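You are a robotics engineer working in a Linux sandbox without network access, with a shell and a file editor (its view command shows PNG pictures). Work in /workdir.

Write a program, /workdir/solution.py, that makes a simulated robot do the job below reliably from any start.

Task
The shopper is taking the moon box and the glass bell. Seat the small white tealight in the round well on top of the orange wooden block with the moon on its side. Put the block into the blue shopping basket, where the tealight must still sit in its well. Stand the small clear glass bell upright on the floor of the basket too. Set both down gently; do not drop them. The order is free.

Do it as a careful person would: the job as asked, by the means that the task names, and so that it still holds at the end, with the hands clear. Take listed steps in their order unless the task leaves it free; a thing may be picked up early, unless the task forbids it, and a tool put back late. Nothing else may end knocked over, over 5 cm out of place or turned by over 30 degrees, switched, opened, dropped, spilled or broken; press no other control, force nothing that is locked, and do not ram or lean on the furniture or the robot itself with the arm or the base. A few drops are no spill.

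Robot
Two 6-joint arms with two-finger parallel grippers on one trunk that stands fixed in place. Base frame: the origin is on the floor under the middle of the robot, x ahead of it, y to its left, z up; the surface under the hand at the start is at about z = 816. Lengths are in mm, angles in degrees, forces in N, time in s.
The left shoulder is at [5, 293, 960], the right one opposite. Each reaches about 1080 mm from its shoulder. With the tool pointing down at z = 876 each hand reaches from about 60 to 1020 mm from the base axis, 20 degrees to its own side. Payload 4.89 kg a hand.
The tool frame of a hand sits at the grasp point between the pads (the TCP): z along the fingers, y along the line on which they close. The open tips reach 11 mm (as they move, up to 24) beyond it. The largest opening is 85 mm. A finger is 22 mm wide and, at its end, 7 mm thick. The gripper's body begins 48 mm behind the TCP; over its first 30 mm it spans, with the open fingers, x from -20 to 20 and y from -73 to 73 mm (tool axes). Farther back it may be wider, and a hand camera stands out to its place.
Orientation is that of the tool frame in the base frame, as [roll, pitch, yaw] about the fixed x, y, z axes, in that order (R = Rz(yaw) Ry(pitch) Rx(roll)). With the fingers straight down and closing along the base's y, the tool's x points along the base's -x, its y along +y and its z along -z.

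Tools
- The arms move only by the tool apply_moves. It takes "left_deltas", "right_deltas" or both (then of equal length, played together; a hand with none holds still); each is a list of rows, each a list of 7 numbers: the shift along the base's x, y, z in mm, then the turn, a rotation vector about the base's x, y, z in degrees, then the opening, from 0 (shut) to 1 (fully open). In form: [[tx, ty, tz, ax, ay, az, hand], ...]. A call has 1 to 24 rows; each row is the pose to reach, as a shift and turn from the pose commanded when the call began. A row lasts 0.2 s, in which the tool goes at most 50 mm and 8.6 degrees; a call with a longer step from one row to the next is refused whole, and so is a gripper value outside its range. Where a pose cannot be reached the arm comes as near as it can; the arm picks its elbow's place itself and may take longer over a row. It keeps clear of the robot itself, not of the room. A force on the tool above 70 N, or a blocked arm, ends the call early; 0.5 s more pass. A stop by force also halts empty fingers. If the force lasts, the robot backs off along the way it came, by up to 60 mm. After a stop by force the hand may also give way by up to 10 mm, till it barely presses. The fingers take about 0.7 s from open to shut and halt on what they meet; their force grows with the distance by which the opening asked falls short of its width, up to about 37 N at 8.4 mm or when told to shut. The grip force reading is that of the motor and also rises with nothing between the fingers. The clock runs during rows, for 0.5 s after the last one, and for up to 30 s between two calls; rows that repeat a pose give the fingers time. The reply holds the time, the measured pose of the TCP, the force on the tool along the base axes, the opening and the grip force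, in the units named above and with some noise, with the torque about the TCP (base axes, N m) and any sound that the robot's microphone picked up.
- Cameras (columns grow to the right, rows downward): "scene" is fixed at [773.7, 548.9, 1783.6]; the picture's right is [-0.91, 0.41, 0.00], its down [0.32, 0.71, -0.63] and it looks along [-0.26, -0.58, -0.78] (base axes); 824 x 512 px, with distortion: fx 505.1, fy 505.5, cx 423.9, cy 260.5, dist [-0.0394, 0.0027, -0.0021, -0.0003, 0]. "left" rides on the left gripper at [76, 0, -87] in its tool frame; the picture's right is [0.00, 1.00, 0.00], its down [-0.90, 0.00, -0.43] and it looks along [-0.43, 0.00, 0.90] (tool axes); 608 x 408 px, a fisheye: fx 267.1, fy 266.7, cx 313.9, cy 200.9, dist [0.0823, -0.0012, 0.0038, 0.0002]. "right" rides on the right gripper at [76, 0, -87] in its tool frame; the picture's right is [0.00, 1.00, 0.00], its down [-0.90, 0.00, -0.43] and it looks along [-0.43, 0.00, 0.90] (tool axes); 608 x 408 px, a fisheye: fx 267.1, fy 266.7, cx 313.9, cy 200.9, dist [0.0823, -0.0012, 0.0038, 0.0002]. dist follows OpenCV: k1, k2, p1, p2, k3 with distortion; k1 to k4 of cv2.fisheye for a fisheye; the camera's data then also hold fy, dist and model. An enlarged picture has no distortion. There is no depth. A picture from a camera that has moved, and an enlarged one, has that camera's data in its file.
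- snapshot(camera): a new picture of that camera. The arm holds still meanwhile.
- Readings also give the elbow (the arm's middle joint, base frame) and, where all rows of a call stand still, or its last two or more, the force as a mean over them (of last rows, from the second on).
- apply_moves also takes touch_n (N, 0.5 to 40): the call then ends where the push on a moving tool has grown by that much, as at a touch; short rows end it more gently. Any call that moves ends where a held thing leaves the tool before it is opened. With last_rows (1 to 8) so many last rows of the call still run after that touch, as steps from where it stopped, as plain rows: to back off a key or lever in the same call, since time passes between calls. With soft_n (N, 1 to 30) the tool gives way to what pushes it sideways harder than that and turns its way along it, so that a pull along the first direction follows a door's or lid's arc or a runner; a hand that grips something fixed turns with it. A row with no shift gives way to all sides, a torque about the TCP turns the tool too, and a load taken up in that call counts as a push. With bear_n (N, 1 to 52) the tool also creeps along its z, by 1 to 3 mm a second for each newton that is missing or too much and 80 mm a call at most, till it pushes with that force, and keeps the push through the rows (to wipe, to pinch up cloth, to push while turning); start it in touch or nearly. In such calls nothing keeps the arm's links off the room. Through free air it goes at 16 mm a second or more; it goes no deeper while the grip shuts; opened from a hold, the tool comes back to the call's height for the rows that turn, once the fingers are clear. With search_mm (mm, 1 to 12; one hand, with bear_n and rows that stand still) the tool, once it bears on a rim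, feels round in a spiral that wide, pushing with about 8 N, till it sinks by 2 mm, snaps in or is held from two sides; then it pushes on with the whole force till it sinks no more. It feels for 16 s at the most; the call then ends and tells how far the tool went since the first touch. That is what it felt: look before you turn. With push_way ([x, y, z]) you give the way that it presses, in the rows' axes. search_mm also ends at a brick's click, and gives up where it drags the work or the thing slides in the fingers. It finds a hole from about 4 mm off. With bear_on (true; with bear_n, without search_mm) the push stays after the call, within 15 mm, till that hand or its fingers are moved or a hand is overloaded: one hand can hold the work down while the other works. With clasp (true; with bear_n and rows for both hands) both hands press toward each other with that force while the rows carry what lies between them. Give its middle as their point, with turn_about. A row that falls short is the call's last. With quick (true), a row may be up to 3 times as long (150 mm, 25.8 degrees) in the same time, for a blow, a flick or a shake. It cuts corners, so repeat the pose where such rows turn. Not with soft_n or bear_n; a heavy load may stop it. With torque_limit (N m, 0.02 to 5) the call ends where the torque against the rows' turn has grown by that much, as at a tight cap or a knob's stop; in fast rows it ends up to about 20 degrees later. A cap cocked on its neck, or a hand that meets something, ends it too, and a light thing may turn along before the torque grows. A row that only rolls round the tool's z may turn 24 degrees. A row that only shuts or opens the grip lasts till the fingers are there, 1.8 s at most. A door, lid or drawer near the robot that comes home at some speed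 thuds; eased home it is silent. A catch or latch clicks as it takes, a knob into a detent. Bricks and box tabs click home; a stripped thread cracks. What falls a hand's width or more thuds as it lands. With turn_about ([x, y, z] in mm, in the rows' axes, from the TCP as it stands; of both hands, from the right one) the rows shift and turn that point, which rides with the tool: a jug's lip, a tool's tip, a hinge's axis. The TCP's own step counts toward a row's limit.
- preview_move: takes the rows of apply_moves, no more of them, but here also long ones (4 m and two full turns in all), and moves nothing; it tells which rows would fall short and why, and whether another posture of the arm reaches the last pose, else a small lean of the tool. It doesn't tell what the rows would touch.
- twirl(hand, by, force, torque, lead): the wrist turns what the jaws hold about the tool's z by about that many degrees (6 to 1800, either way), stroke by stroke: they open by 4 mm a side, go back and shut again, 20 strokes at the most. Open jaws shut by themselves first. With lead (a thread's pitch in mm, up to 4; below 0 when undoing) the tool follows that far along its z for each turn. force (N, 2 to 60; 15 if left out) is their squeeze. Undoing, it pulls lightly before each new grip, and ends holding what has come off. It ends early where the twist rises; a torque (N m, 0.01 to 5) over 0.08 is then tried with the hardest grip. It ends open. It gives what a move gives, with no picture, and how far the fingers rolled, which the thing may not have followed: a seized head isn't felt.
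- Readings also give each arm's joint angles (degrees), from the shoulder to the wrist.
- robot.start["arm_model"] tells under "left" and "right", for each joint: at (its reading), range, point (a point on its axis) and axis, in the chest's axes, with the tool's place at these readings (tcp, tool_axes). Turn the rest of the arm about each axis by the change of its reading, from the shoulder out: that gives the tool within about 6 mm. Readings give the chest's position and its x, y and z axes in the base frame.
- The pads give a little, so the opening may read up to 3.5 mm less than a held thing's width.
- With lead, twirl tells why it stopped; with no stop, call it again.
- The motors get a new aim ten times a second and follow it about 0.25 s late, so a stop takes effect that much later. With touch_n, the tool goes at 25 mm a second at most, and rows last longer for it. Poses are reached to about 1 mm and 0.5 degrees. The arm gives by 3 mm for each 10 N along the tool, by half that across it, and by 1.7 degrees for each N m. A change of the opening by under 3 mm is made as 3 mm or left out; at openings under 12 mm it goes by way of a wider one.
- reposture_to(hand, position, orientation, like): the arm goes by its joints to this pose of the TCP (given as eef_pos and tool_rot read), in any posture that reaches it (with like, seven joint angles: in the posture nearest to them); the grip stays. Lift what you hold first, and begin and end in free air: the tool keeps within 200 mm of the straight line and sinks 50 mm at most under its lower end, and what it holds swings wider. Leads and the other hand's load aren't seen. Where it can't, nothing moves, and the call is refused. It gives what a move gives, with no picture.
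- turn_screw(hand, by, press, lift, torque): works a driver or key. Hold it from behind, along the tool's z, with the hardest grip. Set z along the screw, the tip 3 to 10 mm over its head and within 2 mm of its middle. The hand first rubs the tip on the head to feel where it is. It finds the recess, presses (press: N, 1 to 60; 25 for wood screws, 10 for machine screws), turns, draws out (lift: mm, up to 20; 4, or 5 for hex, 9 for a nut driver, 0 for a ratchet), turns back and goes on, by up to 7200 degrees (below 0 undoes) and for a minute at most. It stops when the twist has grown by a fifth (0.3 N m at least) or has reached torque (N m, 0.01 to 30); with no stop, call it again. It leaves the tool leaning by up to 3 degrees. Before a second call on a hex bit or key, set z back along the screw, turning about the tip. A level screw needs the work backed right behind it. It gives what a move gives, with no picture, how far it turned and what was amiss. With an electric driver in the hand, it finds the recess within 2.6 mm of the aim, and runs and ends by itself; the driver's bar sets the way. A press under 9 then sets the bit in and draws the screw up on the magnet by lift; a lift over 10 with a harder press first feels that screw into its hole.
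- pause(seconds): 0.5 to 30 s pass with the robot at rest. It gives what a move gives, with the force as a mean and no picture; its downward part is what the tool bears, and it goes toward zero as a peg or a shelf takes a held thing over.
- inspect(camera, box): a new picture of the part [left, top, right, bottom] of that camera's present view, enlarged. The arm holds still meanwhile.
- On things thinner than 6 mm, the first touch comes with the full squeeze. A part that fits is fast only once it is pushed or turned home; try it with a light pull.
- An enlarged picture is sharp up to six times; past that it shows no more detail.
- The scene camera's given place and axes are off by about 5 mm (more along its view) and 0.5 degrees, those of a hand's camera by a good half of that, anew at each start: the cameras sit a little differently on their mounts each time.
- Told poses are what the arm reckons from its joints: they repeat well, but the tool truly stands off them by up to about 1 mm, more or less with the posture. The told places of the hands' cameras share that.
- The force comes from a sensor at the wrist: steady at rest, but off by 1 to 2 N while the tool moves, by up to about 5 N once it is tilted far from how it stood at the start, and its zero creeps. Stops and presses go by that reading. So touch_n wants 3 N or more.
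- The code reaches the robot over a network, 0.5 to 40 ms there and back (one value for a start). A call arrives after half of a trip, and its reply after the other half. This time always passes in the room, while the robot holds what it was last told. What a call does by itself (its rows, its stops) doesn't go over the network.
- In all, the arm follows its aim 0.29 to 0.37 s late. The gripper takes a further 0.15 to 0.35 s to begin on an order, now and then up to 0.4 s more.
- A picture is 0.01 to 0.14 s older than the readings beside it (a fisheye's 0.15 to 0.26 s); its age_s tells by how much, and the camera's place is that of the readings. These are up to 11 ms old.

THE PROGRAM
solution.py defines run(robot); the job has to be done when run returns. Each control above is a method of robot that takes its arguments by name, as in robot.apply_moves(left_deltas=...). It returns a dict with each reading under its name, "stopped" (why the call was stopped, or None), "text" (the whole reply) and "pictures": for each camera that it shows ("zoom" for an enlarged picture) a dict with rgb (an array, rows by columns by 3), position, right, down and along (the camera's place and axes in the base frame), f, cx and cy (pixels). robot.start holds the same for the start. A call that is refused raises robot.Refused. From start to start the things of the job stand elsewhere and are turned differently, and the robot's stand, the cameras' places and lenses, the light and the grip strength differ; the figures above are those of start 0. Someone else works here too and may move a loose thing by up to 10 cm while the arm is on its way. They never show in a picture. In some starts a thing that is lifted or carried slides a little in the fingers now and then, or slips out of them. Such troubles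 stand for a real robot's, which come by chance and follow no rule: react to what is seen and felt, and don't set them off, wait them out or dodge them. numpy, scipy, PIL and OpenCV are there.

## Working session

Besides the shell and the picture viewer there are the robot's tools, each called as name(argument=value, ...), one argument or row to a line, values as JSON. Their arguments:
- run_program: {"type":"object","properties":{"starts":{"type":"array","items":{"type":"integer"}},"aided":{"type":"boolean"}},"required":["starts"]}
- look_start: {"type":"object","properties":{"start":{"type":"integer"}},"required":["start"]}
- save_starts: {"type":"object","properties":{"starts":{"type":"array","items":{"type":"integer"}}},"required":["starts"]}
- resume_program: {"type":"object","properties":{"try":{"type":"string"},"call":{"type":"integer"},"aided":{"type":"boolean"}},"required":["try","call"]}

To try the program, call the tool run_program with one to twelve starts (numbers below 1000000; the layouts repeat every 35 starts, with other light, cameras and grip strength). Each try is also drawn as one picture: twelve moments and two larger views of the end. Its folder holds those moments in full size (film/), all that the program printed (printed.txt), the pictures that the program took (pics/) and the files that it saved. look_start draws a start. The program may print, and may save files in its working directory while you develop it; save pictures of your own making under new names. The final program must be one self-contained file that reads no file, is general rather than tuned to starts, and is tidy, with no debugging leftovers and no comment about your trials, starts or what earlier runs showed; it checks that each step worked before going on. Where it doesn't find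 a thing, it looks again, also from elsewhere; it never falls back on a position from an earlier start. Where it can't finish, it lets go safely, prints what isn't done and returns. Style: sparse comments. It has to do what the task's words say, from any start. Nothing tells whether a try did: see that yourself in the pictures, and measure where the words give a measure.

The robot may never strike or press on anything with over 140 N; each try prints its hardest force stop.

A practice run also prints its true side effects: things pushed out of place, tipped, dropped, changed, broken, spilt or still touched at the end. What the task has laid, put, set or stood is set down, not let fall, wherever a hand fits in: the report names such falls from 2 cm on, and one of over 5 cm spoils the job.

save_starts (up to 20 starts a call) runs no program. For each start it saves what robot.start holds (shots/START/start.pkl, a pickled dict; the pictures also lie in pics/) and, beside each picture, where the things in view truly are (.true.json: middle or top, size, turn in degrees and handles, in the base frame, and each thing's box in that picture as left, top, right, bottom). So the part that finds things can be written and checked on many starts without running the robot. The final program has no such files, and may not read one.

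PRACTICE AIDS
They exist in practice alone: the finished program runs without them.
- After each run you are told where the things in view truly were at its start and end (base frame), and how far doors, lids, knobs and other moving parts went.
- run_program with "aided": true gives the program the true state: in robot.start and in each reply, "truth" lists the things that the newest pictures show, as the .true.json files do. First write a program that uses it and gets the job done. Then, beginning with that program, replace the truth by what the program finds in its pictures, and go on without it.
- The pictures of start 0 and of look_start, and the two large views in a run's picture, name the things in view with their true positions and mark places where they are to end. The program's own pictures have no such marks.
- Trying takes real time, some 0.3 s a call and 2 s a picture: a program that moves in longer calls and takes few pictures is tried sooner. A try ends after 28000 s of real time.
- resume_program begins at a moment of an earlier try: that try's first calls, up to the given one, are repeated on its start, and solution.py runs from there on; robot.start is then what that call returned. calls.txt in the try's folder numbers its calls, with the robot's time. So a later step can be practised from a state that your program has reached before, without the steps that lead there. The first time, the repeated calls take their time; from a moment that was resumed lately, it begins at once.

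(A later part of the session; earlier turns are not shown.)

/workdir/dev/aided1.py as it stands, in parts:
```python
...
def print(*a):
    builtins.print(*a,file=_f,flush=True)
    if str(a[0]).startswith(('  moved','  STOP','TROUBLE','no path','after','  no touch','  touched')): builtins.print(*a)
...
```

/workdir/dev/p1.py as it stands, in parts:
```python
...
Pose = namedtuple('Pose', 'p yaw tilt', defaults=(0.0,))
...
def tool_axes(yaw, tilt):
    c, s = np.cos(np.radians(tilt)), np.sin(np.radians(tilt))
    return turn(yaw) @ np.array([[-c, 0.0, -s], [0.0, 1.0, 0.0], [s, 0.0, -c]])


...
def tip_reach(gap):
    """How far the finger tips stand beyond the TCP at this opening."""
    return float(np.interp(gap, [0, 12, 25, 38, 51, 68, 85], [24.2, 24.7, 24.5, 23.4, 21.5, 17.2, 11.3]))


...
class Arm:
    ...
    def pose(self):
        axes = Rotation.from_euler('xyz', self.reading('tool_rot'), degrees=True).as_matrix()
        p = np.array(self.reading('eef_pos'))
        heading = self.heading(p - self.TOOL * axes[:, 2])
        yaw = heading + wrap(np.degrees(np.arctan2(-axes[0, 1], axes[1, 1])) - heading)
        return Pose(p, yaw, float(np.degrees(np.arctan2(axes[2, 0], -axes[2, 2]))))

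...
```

run_program(
  starts=[2,3,4,5,6,7,8,9,13,14,19,22],
  aided=true,
)

```text
start 2: the program ran to its end; ended at 146 s after 98 calls; force stops 0; side effects: none; picture: runs/007_start2/film.png
truly, at the start (base frame, mm): tealight middle [723.0, 170.0, 824.0], turned -90.0 degrees; moon box candle well top [665.0, 55.0, 864.0], turned -175.0 degrees; moon box middle [665.0, 55.0, 855.0], turned -170.0 degrees; shopping basket middle [643.0, -316.0, 931.0], turned -46.0 degrees; glass bell middle [440.0, -37.0, 852.0], turned -22.0 degrees; basket top [643.0, -316.0, 820.0], turned -46.0 degrees; shopping basket left handle middle [532.0, -198.0, 1050.0], turned to 90.0 degrees (shut 90.0, open -12.0); shopping basket right handle middle [755.0, -432.0, 1050.0], turned to 90.0 degrees (shut 90.0, open -12.0)
truly, at the end (base frame, mm): tealight middle [689.0, -364.0, 876.0], turned -99.0 degrees; moon box candle well top [688.0, -362.0, 868.0], turned 129.0 degrees; moon box middle [688.0, -362.0, 859.0], turned 134.0 degrees; shopping basket middle [643.0, -316.0, 931.0], turned -46.0 degrees; glass bell middle [598.0, -269.0, 856.0], turned 81.0 degrees; basket top [643.0, -316.0, 820.0], turned -46.0 degrees; shopping basket right handle middle [755.0, -432.0, 1050.0], turned to 90.0 degrees (shut 90.0, open -12.0); shopping basket left handle middle [532.0, -198.0, 1050.0], turned to 90.0 degrees (shut 90.0, open -12.0); spray bottle trigger middle [1002.0, -214.0, 1041.0], turned to -0.0 degrees (shut 0.0, open 20.0); spray bottle middle [976.0, -240.0, 951.0], turned -135.0 degrees
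truly, parts that move: shopping basket left handle turns from 90 (shut) to -12 (open) degrees: 90 at the start, 90 to 90 on the way, 90 at the end; shopping basket right handle turns from 90 (shut) to -12 (open) degrees: 90 at the start, 90 to 90 on the way, 90 at the end; cash box lid turns from 0 (shut) to 100 (open) degrees: -0 at the start, -0 to -0 on the way, -0 at the end; cash box catch turns from 0 (shut) to 90 (open) degrees: 0 at the start, 0 to 0 on the way, 0 at the end; spray bottle trigger turns from 0 (shut) to 20 (open) degrees: -0 at the start, -0 to -0 on the way, -0 at the end; cloth drawer slides from 0 (shut) to 340 (open) mm: 0 at the start, 0 to 0 on the way, 0 at the end; ink pad lid turns from 0 (shut) to 180 (open) degrees: 180 at the start, 180 to 180 on the way, 180 at the end

start 3: the program ran to its end; ended at 161 s after 111 calls; force stops 0; side effects: none; picture: runs/007_start3/film.png
truly, at the start (base frame, mm): tealight middle [946.0, 306.0, 824.0], turned 153.0 degrees; moon box candle well top [841.0, 180.0, 864.0], turned 38.0 degrees; moon box middle [841.0, 180.0, 855.0], turned 43.0 degrees; shopping basket middle [631.0, -283.0, 931.0], turned -43.0 degrees; glass bell middle [451.0, 13.0, 852.0], turned 107.0 degrees; basket top [631.0, -283.0, 820.0], turned -43.0 degrees; shopping basket left handle middle [514.0, -171.0, 1050.0], turned to 90.0 degrees (shut 90.0, open -12.0)
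truly, at the end (base frame, mm): tealight middle [679.0, -330.0, 876.0], turned 113.0 degrees; moon box candle well top [679.0, -328.0, 868.0], turned -48.0 degrees; moon box middle [679.0, -328.0, 859.0], turned -43.0 degrees; shopping basket middle [631.0, -283.0, 931.0], turned -43.0 degrees; glass bell middle [584.0, -238.0, 856.0], turned -151.0 degrees; basket top [631.0, -283.0, 820.0], turned -43.0 degrees; shopping basket right handle middle [750.0, -393.0, 1050.0], turned to 90.0 degrees (shut 90.0, open -12.0); shopping basket left handle middle [514.0, -171.0, 1050.0], turned to 90.0 degrees (shut 90.0, open -12.0); spray bottle trigger middle [1037.0, -179.0, 1041.0], turned to -0.0 degrees (shut 0.0, open 20.0)
truly, parts that move: shopping basket left handle turns from 90 (shut) to -12 (open) degrees: 90 at the start, 90 to 90 on the way, 90 at the end; cash box catch turns from 0 (shut) to 90 (open) degrees: 0 at the start, 0 to 0 on the way, 0 at the end; cash box lid turns from 0 (shut) to 100 (open) degrees: -0 at the start, -0 to -0 on the way, -0 at the end; cloth drawer slides from 0 (shut) to 340 (open) mm: 0 at the start, 0 to 0 on the way, 0 at the end; ink pad lid turns from 0 (shut) to 180 (open) degrees: 180 at the start, 180 to 180 on the way, 180 at the end; kitchen scale tare button slides from 0 (shut) to 2 (open) mm: -0 at the start, -0 to -0 on the way, -0 at the end; shopping basket right handle turns from 90 (shut) to -12 (open) degrees: 90 at the start, 90 to 90 on the way, 90 at the end; spray bottle trigger turns from 0 (shut) to 20 (open) degrees: -0 at the start, -0 to -0 on the way, -0 at the end

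start 4: the program ran to its end; ended at 141 s after 96 calls; force stops 0; side effects: none; picture: runs/007_start4/film.png
truly, at the start (base frame, mm): tealight middle [771.0, 105.0, 824.0], turned -56.0 degrees; moon box candle well top [639.0, 175.0, 864.0], turned -86.0 degrees; moon box middle [639.0, 175.0, 855.0], turned -81.0 degrees; shopping basket middle [663.0, -320.0, 931.0], turned -57.0 degrees; glass bell middle [463.0, 87.0, 852.0], turned -145.0 degrees; basket top [663.0, -320.0, 820.0], turned -57.0 degrees; shopping basket left handle middle [576.0, -184.0, 1050.0], turned to 90.0 degrees (shut 90.0, open -12.0); shopping basket right handle middle [753.0, -454.0, 1050.0], turned to 90.0 degrees (shut 90.0, open -12.0)
truly, at the end (base frame, mm): tealight middle [699.0, -376.0, 876.0], turned -85.0 degrees; moon box candle well top [700.0, -375.0, 868.0], turned -152.0 degrees; moon box middle [700.0, -375.0, 859.0], turned -147.0 degrees; shopping basket middle [663.0, -320.0, 931.0], turned -57.0 degrees; glass bell middle [628.0, -265.0, 856.0], turned -62.0 degrees; basket top [663.0, -320.0, 820.0], turned -57.0 degrees; shopping basket right handle middle [753.0, -454.0, 1050.0], turned to 90.0 degrees (shut 90.0, open -12.0); shopping basket left handle middle [576.0, -184.0, 1050.0], turned to 90.0 degrees (shut 90.0, open -12.0); spray bottle trigger middle [1002.0, -214.0, 1041.0], turned to -0.0 degrees (shut 0.0, open 20.0); spray bottle middle [976.0, -240.0, 951.0], turned -135.0 degrees
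truly, parts that move: shopping basket left handle turns from 90 (shut) to -12 (open) degrees: 90 at the start, 90 to 90 on the way, 90 at the end; shopping basket right handle turns from 90 (shut) to -12 (open) degrees: 90 at the start, 90 to 90 on the way, 90 at the end; cash box lid turns from 0 (shut) to 100 (open) degrees: -0 at the start, -0 to -0 on the way, -0 at the end; cash box catch turns from 0 (shut) to 90 (open) degrees: 0 at the start, 0 to 0 on the way, 0 at the end; cloth drawer slides from 0 (shut) to 340 (open) mm: 0 at the start, 0 to 0 on the way, 0 at the end; ink pad lid turns from 0 (shut) to 180 (open) degrees: 180 at the start, 180 to 180 on the way, 180 at the end; spray bottle trigger turns from 0 (shut) to 20 (open) degrees: -0 at the start, -0 to -0 on the way, -0 at the end

start 5: the program ran to its end; ended at 169 s after 117 calls; force stops 0; side effects: none; picture: runs/007_start5/film.png
truly, at the start (base frame, mm): tealight middle [899.0, 436.0, 824.0], turned 68.0 degrees; moon box candle well top [712.0, 190.0, 864.0], turned 101.0 degrees; moon box middle [712.0, 190.0, 855.0], turned 106.0 degrees; shopping basket middle [736.0, -269.0, 931.0], turned 139.0 degrees; glass bell middle [429.0, 118.0, 852.0], turned -126.0 degrees; basket top [736.0, -269.0, 820.0], turned 139.0 degrees; shopping basket right handle middle [614.0, -163.0, 1050.0], turned to 90.0 degrees (shut 90.0, open -12.0)
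truly, at the end (base frame, mm): tealight middle [787.0, -312.0, 876.0], turned -106.0 degrees; moon box candle well top [786.0, -312.0, 868.0], turned 44.0 degrees; moon box middle [786.0, -312.0, 859.0], turned 49.0 degrees; shopping basket middle [736.0, -269.0, 931.0], turned 139.0 degrees; glass bell middle [687.0, -226.0, 856.0], turned -31.0 degrees; basket top [736.0, -269.0, 820.0], turned 139.0 degrees; shopping basket left handle middle [857.0, -377.0, 1050.0], turned to 90.0 degrees (shut 90.0, open -12.0); shopping basket right handle middle [614.0, -163.0, 1050.0], turned to 90.0 degrees (shut 90.0, open -12.0); spray bottle trigger middle [1037.0, -108.0, 1041.0], turned to -0.0 degrees (shut 0.0, open 20.0); spray bottle middle [1011.0, -134.0, 951.0], turned -135.0 degrees
truly, parts that move: shopping basket right handle turns from 90 (shut) to -12 (open) degrees: 90 at the start, 90 to 90 on the way, 90 at the end; cash box catch turns from 0 (shut) to 90 (open) degrees: 0 at the start, 0 to 0 on the way, 0 at the end; cash box lid turns from 0 (shut) to 100 (open) degrees: -0 at the start, -0 to -0 on the way, -0 at the end; cloth drawer slides from 0 (shut) to 340 (open) mm: 0 at the start, 0 to 0 on the way, 0 at the end; spray bottle trigger turns from 0 (shut) to 20 (open) degrees: -0 at the start, -0 to -0 on the way, -0 at the end; ink pad lid turns from 0 (shut) to 180 (open) degrees: 180 at the start, 180 to 180 on the way, 180 at the end; kitchen scale tare button slides from 0 (shut) to 2 (open) mm: -0 at the start, -0 to -0 on the way, -0 at the end; shopping basket left handle turns from 90 (shut) to -12 (open) degrees: 90 at the start, 90 to 90 on the way, 90 at the end
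  moved tealight [899.0, 436.0, 824.0] [903.0, 407.0, 824.0] 69.0 tilt 0 t 31.5 L [899.4, 435.8, 900.5] R [329.4, -379.4, 1299.3]
  moved tealight [903.0, 407.0, 824.0] [904.0, 404.0, 824.0] 69.0 tilt 0 t 31.5 L [899.4, 435.8, 900.5] R [329.4, -379.4, 1299.3]
  moved tealight [904.0, 404.0, 824.0] [913.0, 338.0, 824.0] 70.0 tilt 0 t 32.8 L [904.0, 404.0, 899.3] R [329.5, -379.4, 1299.4]

start 6: the program ran to its end; ended at 149 s after 96 calls; force stops 0; side effects: none; picture: runs/007_start6/film.png
truly, at the start (base frame, mm): tealight middle [734.0, 164.0, 824.0], turned -107.0 degrees; moon box candle well top [640.0, 88.0, 864.0], turned 138.0 degrees; moon box middle [640.0, 88.0, 855.0], turned 144.0 degrees; shopping basket middle [687.0, -334.0, 931.0], turned -45.0 degrees; glass bell middle [518.0, 42.0, 852.0], turned 31.0 degrees; basket top [687.0, -334.0, 820.0], turned -45.0 degrees; shopping basket left handle middle [574.0, -219.0, 1050.0], turned to 90.0 degrees (shut 90.0, open -12.0)
truly, at the end (base frame, mm): tealight middle [733.0, -379.0, 876.0], turned -63.0 degrees; moon box candle well top [734.0, -379.0, 868.0], turned 41.0 degrees; moon box middle [734.0, -379.0, 859.0], turned 46.0 degrees; shopping basket middle [687.0, -334.0, 931.0], turned -45.0 degrees; glass bell middle [642.0, -288.0, 856.0], turned 133.0 degrees; basket top [687.0, -334.0, 820.0], turned -45.0 degrees; shopping basket right handle middle [803.0, -447.0, 1050.0], turned to 90.0 degrees (shut 90.0, open -12.0); shopping basket left handle middle [574.0, -219.0, 1050.0], turned to 90.0 degrees (shut 90.0, open -12.0); spray bottle trigger middle [1002.0, -214.0, 1041.0], turned to -0.0 degrees (shut 0.0, open 20.0); spray bottle middle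 [976.0, -240.0, 951.0], turned -135.0 degrees
truly, parts that move: shopping basket left handle turns from 90 (shut) to -12 (open) degrees: 90 at the start, 90 to 90 on the way, 90 at the end; cash box lid turns from 0 (shut) to 100 (open) degrees: -0 at the start, -0 to -0 on the way, -0 at the end; cash box catch turns from 0 (shut) to 90 (open) degrees: 0 at the start, 0 to 0 on the way, 0 at the end; cloth drawer slides from 0 (shut) to 340 (open) mm: 0 at the start, 0 to 0 on the way, 0 at the end; ink pad lid turns from 0 (shut) to 180 (open) degrees: 180 at the start, 180 to 180 on the way, 180 at the end; shopping basket right handle turns from 90 (shut) to -12 (open) degrees: 90 at the start, 90 to 90 on the way, 90 at the end; spray bottle trigger turns from 0 (shut) to 20 (open) degrees: -0 at the start, -0 to -0 on the way, -0 at the end

start 7: the program ran to its end; ended at 147 s after 97 calls; force stops 0; side effects: none; picture: runs/007_start7/film.png
truly, at the start (base frame, mm): tealight middle [798.0, 217.0, 824.0], turned 73.0 degrees; moon box candle well top [576.0, 109.0, 864.0], turned 144.0 degrees; moon box middle [576.0, 109.0, 855.0], turned 149.0 degrees; shopping basket middle [753.0, -337.0, 931.0], turned -40.0 degrees; glass bell middle [763.0, 35.0, 852.0], turned 112.0 degrees; basket top [753.0, -337.0, 820.0], turned -40.0 degrees; shopping basket left handle middle [630.0, -233.0, 1050.0], turned to 90.0 degrees (shut 90.0, open -12.0)
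truly, at the end (base frame, mm): tealight middle [803.0, -379.0, 876.0], turned -40.0 degrees; moon box candle well top [803.0, -379.0, 868.0], turned 45.0 degrees; moon box middle [803.0, -379.0, 859.0], turned 50.0 degrees; shopping basket middle [753.0, -337.0, 931.0], turned -40.0 degrees; glass bell middle [703.0, -294.0, 856.0], turned -102.0 degrees; basket top [753.0, -337.0, 820.0], turned -40.0 degrees; shopping basket left handle middle [630.0, -233.0, 1050.0], turned to 90.0 degrees (shut 90.0, open -12.0); shopping basket right handle middle [878.0, -440.0, 1050.0], turned to 90.0 degrees (shut 90.0, open -12.0); spray bottle trigger middle [1108.0, -179.0, 1041.0], turned to -0.0 degrees (shut 0.0, open 20.0)
truly, parts that move: shopping basket left handle turns from 90 (shut) to -12 (open) degrees: 90 at the start, 90 to 90 on the way, 90 at the end; cash box catch turns from 0 (shut) to 90 (open) degrees: 0 at the start, 0 to 0 on the way, 0 at the end; cash box lid turns from 0 (shut) to 100 (open) degrees: -0 at the start, -0 to -0 on the way, -0 at the end; cloth drawer slides from 0 (shut) to 340 (open) mm: 0 at the start, 0 to 0 on the way, 0 at the end; ink pad lid turns from 0 (shut) to 180 (open) degrees: 180 at the start, 180 to 180 on the way, 180 at the end; shopping basket right handle turns from 90 (shut) to -12 (open) degrees: 90 at the start, 90 to 90 on the way, 90 at the end; spray bottle trigger turns from 0 (shut) to 20 (open) degrees: -0 at the start, -0 to -0 on the way, -0 at the end
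  moved moon box [576.0, 109.0, 855.0] [576.0, 31.0, 855.0] 147.0 tilt 0 t 16.8 L [575.4, 108.9, 969.4] R [330.0, -379.9, 1300.2]

start 8: the program ran to its end; ended at 145 s after 97 calls; force stops 0; side effects: none; picture: runs/007_start8/film.png
truly, at the start (base frame, mm): tealight middle [718.0, 200.0, 824.0], turned 121.0 degrees; moon box candle well top [646.0, 9.0, 864.0], turned -140.0 degrees; moon box middle [646.0, 9.0, 855.0], turned -135.0 degrees; shopping basket middle [741.0, -362.0, 931.0], turned 140.0 degrees; glass bell middle [492.0, -194.0, 852.0], turned -23.0 degrees; basket top [741.0, -362.0, 820.0], turned 140.0 degrees; shopping basket right handle middle [617.0, -258.0, 1050.0], turned to 90.0 degrees (shut 90.0, open -12.0)
truly, at the end (base frame, mm): tealight middle [791.0, -403.0, 876.0], turned 21.0 degrees; moon box candle well top [791.0, -403.0, 868.0], turned 135.0 degrees; moon box middle [791.0, -403.0, 859.0], turned 140.0 degrees; shopping basket middle [741.0, -362.0, 931.0], turned 140.0 degrees; glass bell middle [692.0, -320.0, 856.0], turned 107.0 degrees; basket top [741.0, -362.0, 820.0], turned 140.0 degrees; shopping basket right handle middle [617.0, -258.0, 1050.0], turned to 90.0 degrees (shut 90.0, open -12.0); shopping basket left handle middle [864.0, -467.0, 1050.0], turned to 90.0 degrees (shut 90.0, open -12.0); spray bottle trigger middle [1037.0, -179.0, 1041.0], turned to -0.0 degrees (shut 0.0, open 20.0); spray bottle middle [1011.0, -205.0, 951.0], turned -135.0 degrees
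truly, parts that move: shopping basket right handle turns from 90 (shut) to -12 (open) degrees: 90 at the start, 90 to 90 on the way, 90 at the end; cash box catch turns from 0 (shut) to 90 (open) degrees: 0 at the start, 0 to 0 on the way, 0 at the end; cash box lid turns from 0 (shut) to 100 (open) degrees: -0 at the start, -0 to -0 on the way, -0 at the end; spray bottle trigger turns from 0 (shut) to 20 (open) degrees: -0 at the start, -0 to -0 on the way, -0 at the end; cloth drawer slides from 0 (shut) to 340 (open) mm: 0 at the start, 0 to 0 on the way, 0 at the end; ink pad lid turns from 0 (shut) to 180 (open) degrees: 180 at the start, 180 to 180 on the way, 180 at the end; shopping basket left handle turns from 90 (shut) to -12 (open) degrees: 90 at the start, 90 to 90 on the way, 90 at the end

start 9: the program ran to its end; ended at 147 s after 99 calls; force stops 0; side effects: none; picture: runs/007_start9/film.png
truly, at the start (base frame, mm): tealight middle [798.0, 476.0, 824.0], turned 124.0 degrees; moon box candle well top [620.0, 186.0, 864.0], turned 39.0 degrees; moon box middle [620.0, 186.0, 855.0], turned 44.0 degrees; shopping basket middle [723.0, -228.0, 931.0], turned -45.0 degrees; glass bell middle [578.0, 275.0, 852.0], turned -129.0 degrees; basket top [723.0, -228.0, 820.0], turned -45.0 degrees; shopping basket left handle middle [609.0, -112.0, 1050.0], turned to 90.0 degrees (shut 90.0, open -12.0)
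truly, at the end (base frame, mm): tealight middle [768.0, -277.0, 876.0], turned 127.0 degrees; moon box candle well top [769.0, -275.0, 868.0], turned 40.0 degrees; moon box middle [769.0, -275.0, 859.0], turned 45.0 degrees; shopping basket middle [723.0, -228.0, 931.0], turned -45.0 degrees; glass bell middle [677.0, -183.0, 856.0], turned -28.0 degrees; basket top [723.0, -228.0, 820.0], turned -45.0 degrees; shopping basket right handle middle [838.0, -341.0, 1050.0], turned to 90.0 degrees (shut 90.0, open -12.0); shopping basket left handle middle [609.0, -112.0, 1050.0], turned to 90.0 degrees (shut 90.0, open -12.0); spray bottle trigger middle [1037.0, -108.0, 1041.0], turned to -0.0 degrees (shut 0.0, open 20.0); spray bottle middle [1011.0, -134.0, 951.0], turned -135.0 degrees
truly, parts that move: shopping basket left handle turns from 90 (shut) to -12 (open) degrees: 90 at the start, 90 to 90 on the way, 90 at the end; cash box catch turns from 0 (shut) to 90 (open) degrees: 0 at the start, 0 to 0 on the way, 0 at the end; cash box lid turns from 0 (shut) to 100 (open) degrees: -0 at the start, -0 to -0 on the way, -0 at the end; cloth drawer slides from 0 (shut) to 340 (open) mm: 0 at the start, 0 to 0 on the way, 0 at the end; ink pad lid turns from 0 (shut) to 180 (open) degrees: 180 at the start, 180 to 180 on the way, 180 at the end; shopping basket right handle turns from 90 (shut) to -12 (open) degrees: 90 at the start, 90 to 90 on the way, 90 at the end; spray bottle trigger turns from 0 (shut) to 20 (open) degrees: -0 at the start, -0 to -0 on the way, -0 at the end
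  moved glass bell [578.0, 275.0, 852.0] [567.0, 182.0, 852.0] -124.0 tilt 0 t 118.2 L [329.5, 449.7, 1250.0] R [577.8, 274.7, 924.9]

start 13: the program ran to its end; ended at 153 s after 105 calls; force stops 0; side effects: none; picture: runs/007_start13/film.png
truly, at the start (base frame, mm): tealight middle [761.0, 353.0, 824.0], turned 35.0 degrees; moon box candle well top [651.0, -90.0, 864.0], turned -21.0 degrees; moon box middle [651.0, -90.0, 855.0], turned -16.0 degrees; shopping basket middle [728.0, -361.0, 931.0], turned -133.0 degrees; glass bell middle [723.0, 46.0, 852.0], turned -29.0 degrees; basket top [728.0, -361.0, 820.0], turned -133.0 degrees; shopping basket right handle middle [618.0, -481.0, 1050.0], turned to 90.0 degrees (shut 90.0, open -12.0); shopping basket left handle middle [839.0, -243.0, 1050.0], turned to 90.0 degrees (shut 90.0, open -12.0)
truly, at the end (base frame, mm): tealight middle [684.0, -408.0, 876.0], turned 16.0 degrees; moon box candle well top [683.0, -408.0, 868.0], turned -49.0 degrees; moon box middle [683.0, -408.0, 859.0], turned -44.0 degrees; shopping basket middle [728.0, -361.0, 931.0], turned -133.0 degrees; glass bell middle [772.0, -313.0, 856.0], turned 67.0 degrees; basket top [728.0, -361.0, 820.0], turned -133.0 degrees; shopping basket left handle middle [839.0, -243.0, 1050.0], turned to 90.0 degrees (shut 90.0, open -12.0); shopping basket right handle middle [618.0, -481.0, 1050.0], turned to 90.0 degrees (shut 90.0, open -12.0); spray bottle trigger middle [1037.0, -179.0, 1041.0], turned to -0.0 degrees (shut 0.0, open 20.0); spray bottle middle [1011.0, -205.0, 951.0], turned -135.0 degrees
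truly, parts that move: shopping basket right handle turns from 90 (shut) to -12 (open) degrees: 90 at the start, 90 to 90 on the way, 90 at the end; shopping basket left handle turns from 90 (shut) to -12 (open) degrees: 90 at the start, 90 to 90 on the way, 90 at the end; cash box catch turns from 0 (shut) to 90 (open) degrees: 0 at the start, 0 to 0 on the way, 0 at the end; cash box lid turns from 0 (shut) to 100 (open) degrees: -0 at the start, -0 to -0 on the way, -0 at the end; spray bottle trigger turns from 0 (shut) to 20 (open) degrees: -0 at the start, -0 to -0 on the way, -0 at the end; cloth drawer slides from 0 (shut) to 340 (open) mm: 0 at the start, 0 to 0 on the way, 0 at the end; ink pad lid turns from 0 (shut) to 180 (open) degrees: 180 at the start, 180 to 180 on the way, 180 at the end
  moved tealight [761.0, 353.0, 824.0] [783.0, 391.0, 824.0] 38.0 tilt 0 t 33.6 L [760.9, 353.3, 862.3] R [329.7, -379.7, 1300.2]
  moved tealight [783.0, 391.0, 824.0] [793.0, 410.0, 824.0] 40.0 tilt 0 t 36.4 L [761.0, 353.5, 836.5] R [329.8, -379.5, 1300.2]

start 14: the program ran to its end; ended at 180 s after 126 calls; force stops 0; side effects: none; picture: runs/007_start14/film.png
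truly, at the start (base frame, mm): tealight middle [952.0, 299.0, 824.0], turned -167.0 degrees; moon box candle well top [839.0, 196.0, 864.0], turned 144.0 degrees; moon box middle [839.0, 196.0, 855.0], turned 149.0 degrees; shopping basket middle [760.0, -397.0, 931.0], turned 46.0 degrees; glass bell middle [666.0, 99.0, 852.0], turned 58.0 degrees; basket top [760.0, -397.0, 820.0], turned 46.0 degrees
truly, at the end (base frame, mm): tealight middle [716.0, -444.0, 876.0], turned 134.0 degrees; moon box candle well top [715.0, -443.0, 868.0], turned 41.0 degrees; moon box middle [715.0, -443.0, 859.0], turned 46.0 degrees; shopping basket middle [760.0, -397.0, 931.0], turned 46.0 degrees; glass bell middle [805.0, -350.0, 856.0], turned 71.0 degrees; basket top [760.0, -397.0, 820.0], turned 46.0 degrees; shopping basket left handle middle [646.0, -512.0, 1050.0], turned to 90.0 degrees (shut 90.0, open -12.0); shopping basket right handle middle [871.0, -280.0, 1050.0], turned to 90.0 degrees (shut 90.0, open -12.0); spray bottle middle [1011.0, -205.0, 951.0], turned -135.0 degrees
truly, parts that move: shopping basket left handle turns from 90 (shut) to -12 (open) degrees: 90 at the start, 90 to 90 on the way, 90 at the end; cash box catch turns from 0 (shut) to 90 (open) degrees: 0 at the start, 0 to 0 on the way, 0 at the end; cash box lid turns from 0 (shut) to 100 (open) degrees: -0 at the start, -0 to -0 on the way, -0 at the end; cloth drawer slides from 0 (shut) to 340 (open) mm: 0 at the start, 0 to 0 on the way, 0 at the end; ink pad lid turns from 0 (shut) to 180 (open) degrees: 180 at the start, 180 to 180 on the way, 180 at the end; kitchen scale tare button slides from 0 (shut) to 2 (open) mm: -0 at the start, -0 to -0 on the way, -0 at the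 end; shopping basket right handle turns from 90 (shut) to -12 (open) degrees: 90 at the start, 90 to 90 on the way, 90 at the end; spray bottle trigger turns from 0 (shut) to 20 (open) degrees: -0 at the start, -0 to -0 on the way, -0 at the end
  moved tealight [952.0, 299.0, 824.0] [985.0, 328.0, 824.0] -169.0 tilt 0 t 32.2 L [952.4, 299.0, 862.1] R [329.5, -380.1, 1299.9]
  moved tealight [985.0, 328.0, 824.0] [1003.0, 345.0, 824.0] -161.0 tilt 0 t 34.9 L [952.0, 299.0, 837.0] R [329.7, -380.1, 1299.8]
no path Pose(p=array([951.6, 298.9, 939.5]), yaw=np.float64(-58.98604864886252), tilt=-4.000024290411021) Pose(p=array([1003.,  345.,  900.]), yaw=np.float64(-41.42143853435157), tilt=-20)

start 19: the program ran to its end; ended at 178 s after 115 calls; force stops 0; side effects: none; picture: runs/007_start19/film.png
truly, at the start (base frame, mm): tealight middle [886.0, 439.0, 824.0], turned -91.0 degrees; moon box candle well top [751.0, 156.0, 864.0], turned 167.0 degrees; moon box middle [751.0, 156.0, 855.0], turned 172.0 degrees; shopping basket middle [723.0, -298.0, 931.0], turned -45.0 degrees; glass bell middle [606.0, -35.0, 852.0], turned -149.0 degrees; basket top [723.0, -298.0, 820.0], turned -45.0 degrees; shopping basket left handle middle [609.0, -183.0, 1050.0], turned to 90.0 degrees (shut 90.0, open -12.0)
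truly, at the end (base frame, mm): tealight middle [770.0, -345.0, 876.0], turned 124.0 degrees; moon box candle well top [769.0, -344.0, 868.0], turned 40.0 degrees; moon box middle [769.0, -344.0, 859.0], turned 45.0 degrees; shopping basket middle [723.0, -298.0, 931.0], turned -45.0 degrees; glass bell middle [678.0, -252.0, 856.0], turned 82.0 degrees; basket top [723.0, -298.0, 820.0], turned -45.0 degrees; shopping basket right handle middle [838.0, -412.0, 1050.0], turned to 90.0 degrees (shut 90.0, open -12.0); shopping basket left handle middle [609.0, -183.0, 1050.0], turned to 90.0 degrees (shut 90.0, open -12.0); spray bottle trigger middle [1037.0, -179.0, 1041.0], turned to -0.0 degrees (shut 0.0, open 20.0); spray bottle middle [1011.0, -205.0, 951.0], turned -135.0 degrees
truly, parts that move: shopping basket left handle turns from 90 (shut) to -12 (open) degrees: 90 at the start, 90 to 90 on the way, 90 at the end; cash box catch turns from 0 (shut) to 90 (open) degrees: 0 at the start, 0 to 0 on the way, 0 at the end; cash box lid turns from 0 (shut) to 100 (open) degrees: -0 at the start, -0 to -0 on the way, -0 at the end; cloth drawer slides from 0 (shut) to 340 (open) mm: 0 at the start, 0 to 0 on the way, 0 at the end; ink pad lid turns from 0 (shut) to 180 (open) degrees: 180 at the start, 180 to 180 on the way, 180 at the end; spray bottle trigger turns from 0 (shut) to 20 (open) degrees: -0 at the start, -0 to -0 on the way, -0 at the end; kitchen scale tare button slides from 0 (shut) to 2 (open) mm: -0 at the start, -0 to -0 on the way, -0 at the end; shopping basket right handle turns from 90 (shut) to -12 (open) degrees: 90 at the start, 90 to 90 on the way, 90 at the end
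no path Pose(p=array([596.5, -13.5, 959.6]), yaw=np.float64(73.89965093290908), tilt=0.10000060923669539) Pose(p=array([606., -35., 925.]), yaw=np.float64(-96.37818898146524), tilt=0)

start 22: the program ran to its end; ended at 174 s after 122 calls; force stops 0; side effects: none; picture: runs/007_start22/film.png
truly, at the start (base frame, mm): tealight middle [946.0, 409.0, 824.0], turned 171.0 degrees; moon box candle well top [791.0, 243.0, 864.0], turned -33.0 degrees; moon box middle [791.0, 243.0, 855.0], turned -28.0 degrees; shopping basket middle [743.0, -270.0, 931.0], turned -58.0 degrees; glass bell middle [530.0, -74.0, 852.0], turned 50.0 degrees; basket top [743.0, -270.0, 820.0], turned -58.0 degrees; shopping basket left handle middle [659.0, -131.0, 1050.0], turned to 90.0 degrees (shut 90.0, open -12.0)
truly, at the end (base frame, mm): tealight middle [778.0, -325.0, 876.0], turned 66.0 degrees; moon box candle well top [778.0, -326.0, 868.0], turned -63.0 degrees; moon box middle [778.0, -326.0, 859.0], turned -58.0 degrees; shopping basket middle [743.0, -270.0, 931.0], turned -58.0 degrees; glass bell middle [709.0, -216.0, 856.0], turned 147.0 degrees; basket top [743.0, -270.0, 820.0], turned -58.0 degrees; shopping basket right handle middle [828.0, -407.0, 1050.0], turned to 90.0 degrees (shut 90.0, open -12.0); shopping basket left handle middle [659.0, -131.0, 1050.0], turned to 90.0 degrees (shut 90.0, open -12.0); spray bottle trigger middle [1072.0, -144.0, 1041.0], turned to -0.0 degrees (shut 0.0, open 20.0); spray bottle middle [1047.0, -170.0, 951.0], turned -135.0 degrees
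truly, parts that move: shopping basket left handle turns from 90 (shut) to -12 (open) degrees: 90 at the start, 90 to 90 on the way, 90 at the end; cash box catch turns from 0 (shut) to 90 (open) degrees: 0 at the start, 0 to 0 on the way, 0 at the end; cash box lid turns from 0 (shut) to 100 (open) degrees: -0 at the start, -0 to -0 on the way, -0 at the end; cloth drawer slides from 0 (shut) to 340 (open) mm: 0 at the start, 0 to 0 on the way, 0 at the end; ink pad lid turns from 0 (shut) to 180 (open) degrees: 180 at the start, 180 to 180 on the way, 180 at the end; kitchen scale tare button slides from 0 (shut) to 2 (open) mm: -0 at the start, -0 to -0 on the way, -0 at the end; shopping basket right handle turns from 90 (shut) to -12 (open) degrees: 90 at the start, 90 to 90 on the way, 90 at the end; spray bottle trigger turns from 0 (shut) to 20 (open) degrees: -0 at the start, -0 to -0 on the way, -0 at the end
  moved glass bell [530.0, -74.0, 852.0] [484.0, -112.0, 852.0] 45.0 tilt 0 t 142.4 L [330.5, 450.2, 1249.9] R [529.7, -74.5, 924.8]
  moved glass bell [484.0, -112.0, 852.0] [455.0, -136.0, 852.0] 45.0 tilt 0 t 143.9 L [330.7, 450.1, 1249.9] R [484.6, -111.7, 924.8]
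```

```bash
cd /workdir; python3 - <<'E'
import re,glob
for f in sorted(glob.glob('runs/007*/out.txt')):
    o=[]
    for l in open(f):
        m=re.match(r'(\w+) t (\S+) (.*?) \[(.*?)\] (\S+) tilt (\S+) gaps (\S+) (\S+) z (\S+) (\S+)',l)
        if m and m[1] in('grip','over','down','in'):
            z=float(m[4].split(',')[2]); zl,zr=float(m[9]),float(m[10]); left=zl<1200
            o.append(f"{m[3][0]}{m[1][0]}{(zl if left else zr)-z:.0f}"+(f"/t{m[6]}" if int(m[6])>1 else ''))
        if l.startswith('table'): o.append('T%.1f'%float(l.split()[1]))
    print(f[9:-8],' '.join(o))
E
cat > dev/lib.py <<'E'
import pickle,glob,cv2,numpy as np
def load(pat):
    out=[]
    for f in sorted(glob.glob(pat)):
        for i,e in enumerate(pickle.load(open(f,'rb'))):
            e['run']=f.split('/')[-2]; e['i']=i; out.append(e)
    return out
def pic(e):
    c=dict(e['cam']); c['rgb']=cv2.imdecode(c.pop('png'),1); return c
def mont(ims,nc,out,size=None):
    ims=[cv2.resize(i,size,interpolation=cv2.INTER_AREA) if size else i for i in ims]
    while len(ims)%nc: ims.append(ims[0]*0)
    cv2.imwrite(out,np.vstack([np.hstack(ims[i:i+nc]) for i in range(0,len(ims),nc)])[:,:,::-1])
def lab(im,t):
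    im=np.ascontiguousarray(im); cv2.putText(im,t,(3,16),0,0.55,(255,0,0),2); return im
E
cd dev; python3 -c "
from lib import *
L=load('../runs/007_start5/log.pkl')
mont([lab(pic(e)['rgb'],e['tag']) for e in L if e['i'] not in (3,4,6,7)],6,'a.jpg',(330,222))"
```

```text
start13 T815.9 T815.8 tg27 to27 ti27 mg21 mo20 md21 gg29 go29 gd28
start14 T816.4 T818.2 tg29 to29 ti29 mg21 md21 mg21 mo21 md21 gg30 go31 gd30
start19 T815.5 tg26 to26 ti26 mg21 md22 mg21 mo21 md21 gg29 go30 gd30
start2 T814.7 tg25 to25 ti25 mg21 mo21 md21 gg28 go29 gd28
start22 T815.2 tg26 to26 ti26 mg21 md22 mg21 mo21 md21 gg29 go30 gd29
start3 T817.1 tg28 to28 ti27 mg21 md21 mg21 mo22 md22 gg29 go30 gd29
start4 T815.7 tg26 to26 ti26 mg21 mo21 md20 gg30 go29 gd29
start5 T815.2 tg26 to26 ti27 mg21 md21 mg21 mo21 md21 gg29 go30 gd30
start6 T815.9 tg27 to27 ti27 mg22 mo21 md22 gg30 go29 gd29
start7 T815.6 tg27 to27 ti27 mg21 mo21 md21 gg31 go30 gd31
start8 T816.3 tg27 to28 ti27 mg21 mo22 md22 gg29 go30 gd29
start9 T816.6 tg28 to27 ti27 mg21 mo22 md22 gg29 go29 gd30
```

View /workdir/dev/a.jpg

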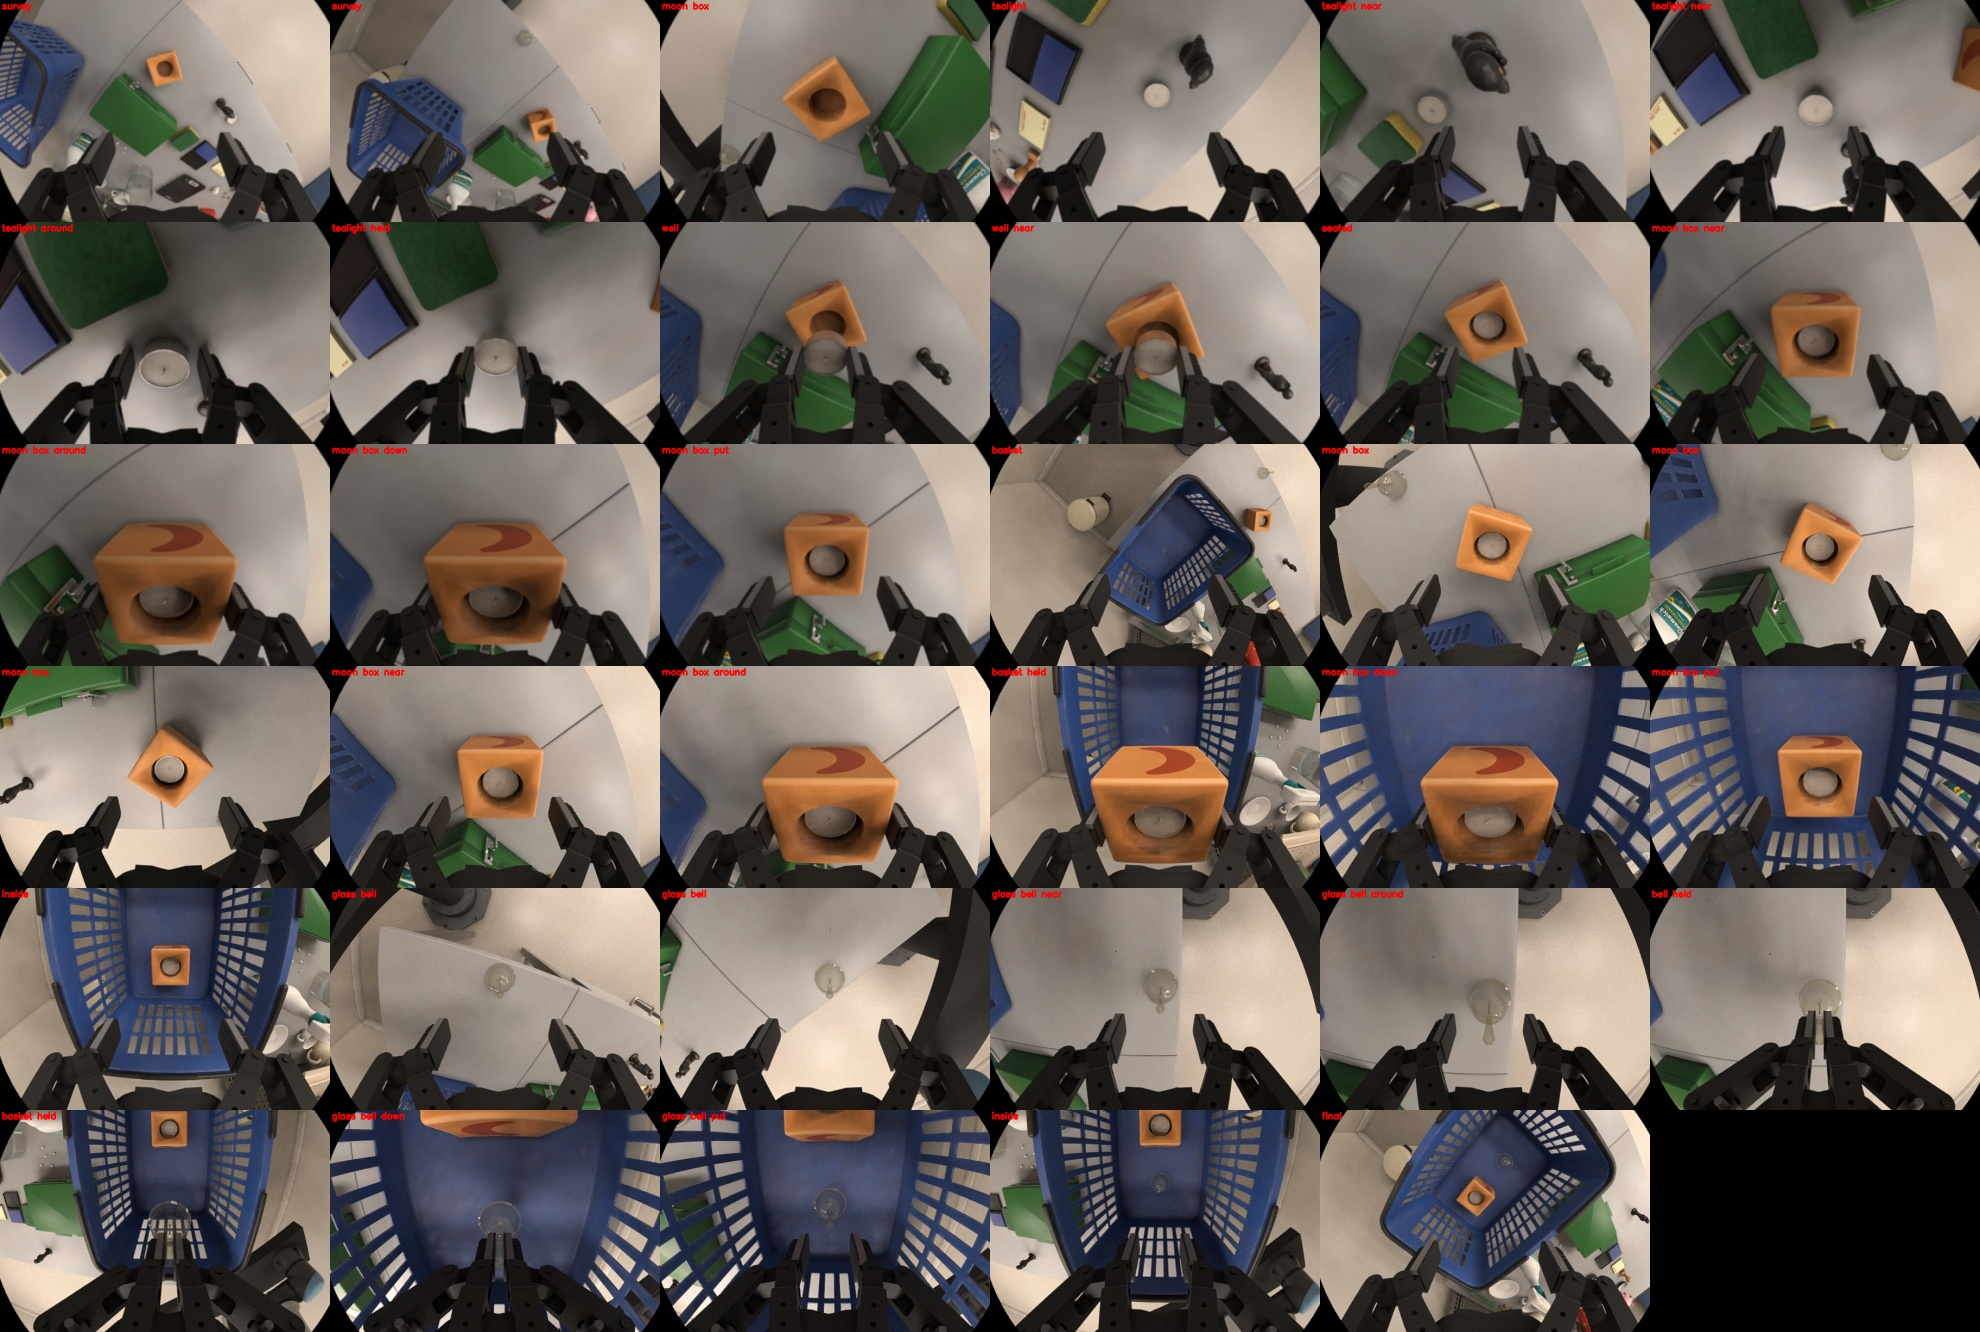

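```bash
cd /workdir/dev; cat > p2.py <<'E'


class View:
    """One picture of a hand's fisheye camera."""

    def __init__(self, arm, picture):
        self.arm = arm
        self.rgb = picture['rgb'].astype(np.float32)
        self.position = np.array(picture['position'], float)
        self.axes = np.array([picture[k] for k in ('right', 'down', 'along')], float)
        self.focal = np.array([picture['f'], picture['fy']])
        self.middle = np.array([picture['cx'], picture['cy']])
        self.lens = np.r_[np.asarray(picture['dist'])[3::-1], 1.0]
        self.open = self.unhidden(arm.pose, arm.gap)

    def local(self, points, mount=None):
        mount = self.arm.mount if mount is None else mount
        tilt = Rotation.from_rotvec(mount[3:], degrees=True).as_matrix()
        return ((points - self.position) @ self.axes.T - mount[:3]) @ tilt

    def project(self, points, mount=None):
        q = self.local(points, mount)
        side = np.maximum(np.hypot(q[..., 0], q[..., 1]), 1e-9)
        angle = np.minimum(np.arctan2(side, q[..., 2]), 1.5)
        return q[..., :2] * (angle * np.polyval(self.lens, angle ** 2) / side)[..., None] * self.focal + self.middle

    def unhidden(self, pose, gap):
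        """The pixels that neither the lens's border nor the hand covers."""
        rows, columns = self.rgb.shape[:2]
        mask = np.zeros((rows, columns), np.uint8)
        cv2.circle(mask, tuple(int(c) for c in self.middle), int(1.17 * self.focal[0]), 1, -1)
        y, z = gap / 2, tip_reach(gap)
        parts = [[(14, y - 2, z + 2), (14, y + 11, z + 2), (14, y - 2, z - 40), (14, y + 19, z - 36)],
                 [(21, y - 3, z - 40), (17, y + 34, z - 36), (22, 6, -62), (20, 68, -75)],
                 [(23, 0, -46), (23, 32, -50), (40, 0, -80), (36, 32, -80)]]
        for part in parts:
            for side in (-1, 1):
                corners = np.array([(s * x, side * y, z) for x, y, z in part for s in (-1, 1)], float)
                t = np.linspace(0, 1, 5)[:, None, None, None]
                cloud = (corners[:, None] * t + corners[None] * (1 - t)).reshape(-1, 3)
                pixels = self.project(cloud @ tool_axes(pose.yaw, pose.tilt).T + pose.p)
                cv2.fillConvexPoly(mask, cv2.convexHull(pixels.astype(np.int32)), 0)
        return mask

    def sample(self, image, pixels):
        pixels = pixels.astype(np.float32)
        return cv2.remap(image, pixels[..., 0], pixels[..., 1], cv2.INTER_LINEAR, borderMode=cv2.BORDER_REPLICATE)

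    def shows(self, pixels):
        pixels = pixels.astype(np.float32)
        return cv2.remap(self.open, pixels[..., 0], pixels[..., 1], cv2.INTER_NEAREST) > 0

    def plan(self, centre, z, half, cell):
        """The level plane at z as seen from straight above: places, colours and what is in sight."""
        steps = np.arange(-half, half + cell / 2, cell)
        x, y = np.meshgrid(centre[0] + steps, centre[1] + steps, indexing='ij')
        places = np.dstack([x, y, np.full_like(x, z)])
        pixels = self.project(places)
        return places, self.sample(self.rgb, pixels), self.shows(pixels)
E
cat >> lib.py <<'E'
import types,sys
def build(parts=('p1.py','p2.py')):
    m=types.ModuleType('sol'); exec(compile(''.join(open('/workdir/dev/'+p).read() for p in parts),'sol','exec'),m.__dict__); return m
class FakeArm:
    def __init__(s): s.mount=np.zeros(6); s.sightings=[]
def view(m,e,arm=None):
    arm=arm or FakeArm(); arm.pose=m.Pose(*e['pose']); arm.gap=e['gap']; return m.View(arm,pic(e))
E
python3 -c "
from lib import *
m=build()
L=load('../runs/007*/log.pkl')
ims=[]
for e in [e for e in L if e['run'].endswith('t5') and e['tag'] in ('moon box near','tealight around','bell held')][:3]:
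    v=view(m,e); im=v.rgb.astype(np.uint8); im[v.open==0]=im[v.open==0]//2+np.uint8([0,90,90]); ims.append(im)
top=np.hstack(ims)
rows=[]
for tag,n,z in [('survey','tealight',832),('tealight','tealight',832),('tealight near','tealight',832),('tealight around','tealight',832),('seated','tealight',880),('survey','glass bell',825),('glass bell','glass bell',825),('glass bell around','glass bell',825),('glass bell put','glass bell',825)]:
    r=[]
    for run in sorted(set(e['run'] for e in L)):
        es=[e for e in L if e['run']==run and e['tag']==tag]; e=es[0] if (tag=='survey' and n=='tealight') else es[-1]
        v=view(m,e); p,c,s=v.plan(e['truth'][n]['centre'],z,45,90/151); r.append(c.astype(np.uint8)[:152,:152])
    rows.append(np.hstack(r))
cv2.imwrite('a.jpg',np.vstack([top]+rows)[:,:,::-1],[1,93])"
```

```text
(no output)
```

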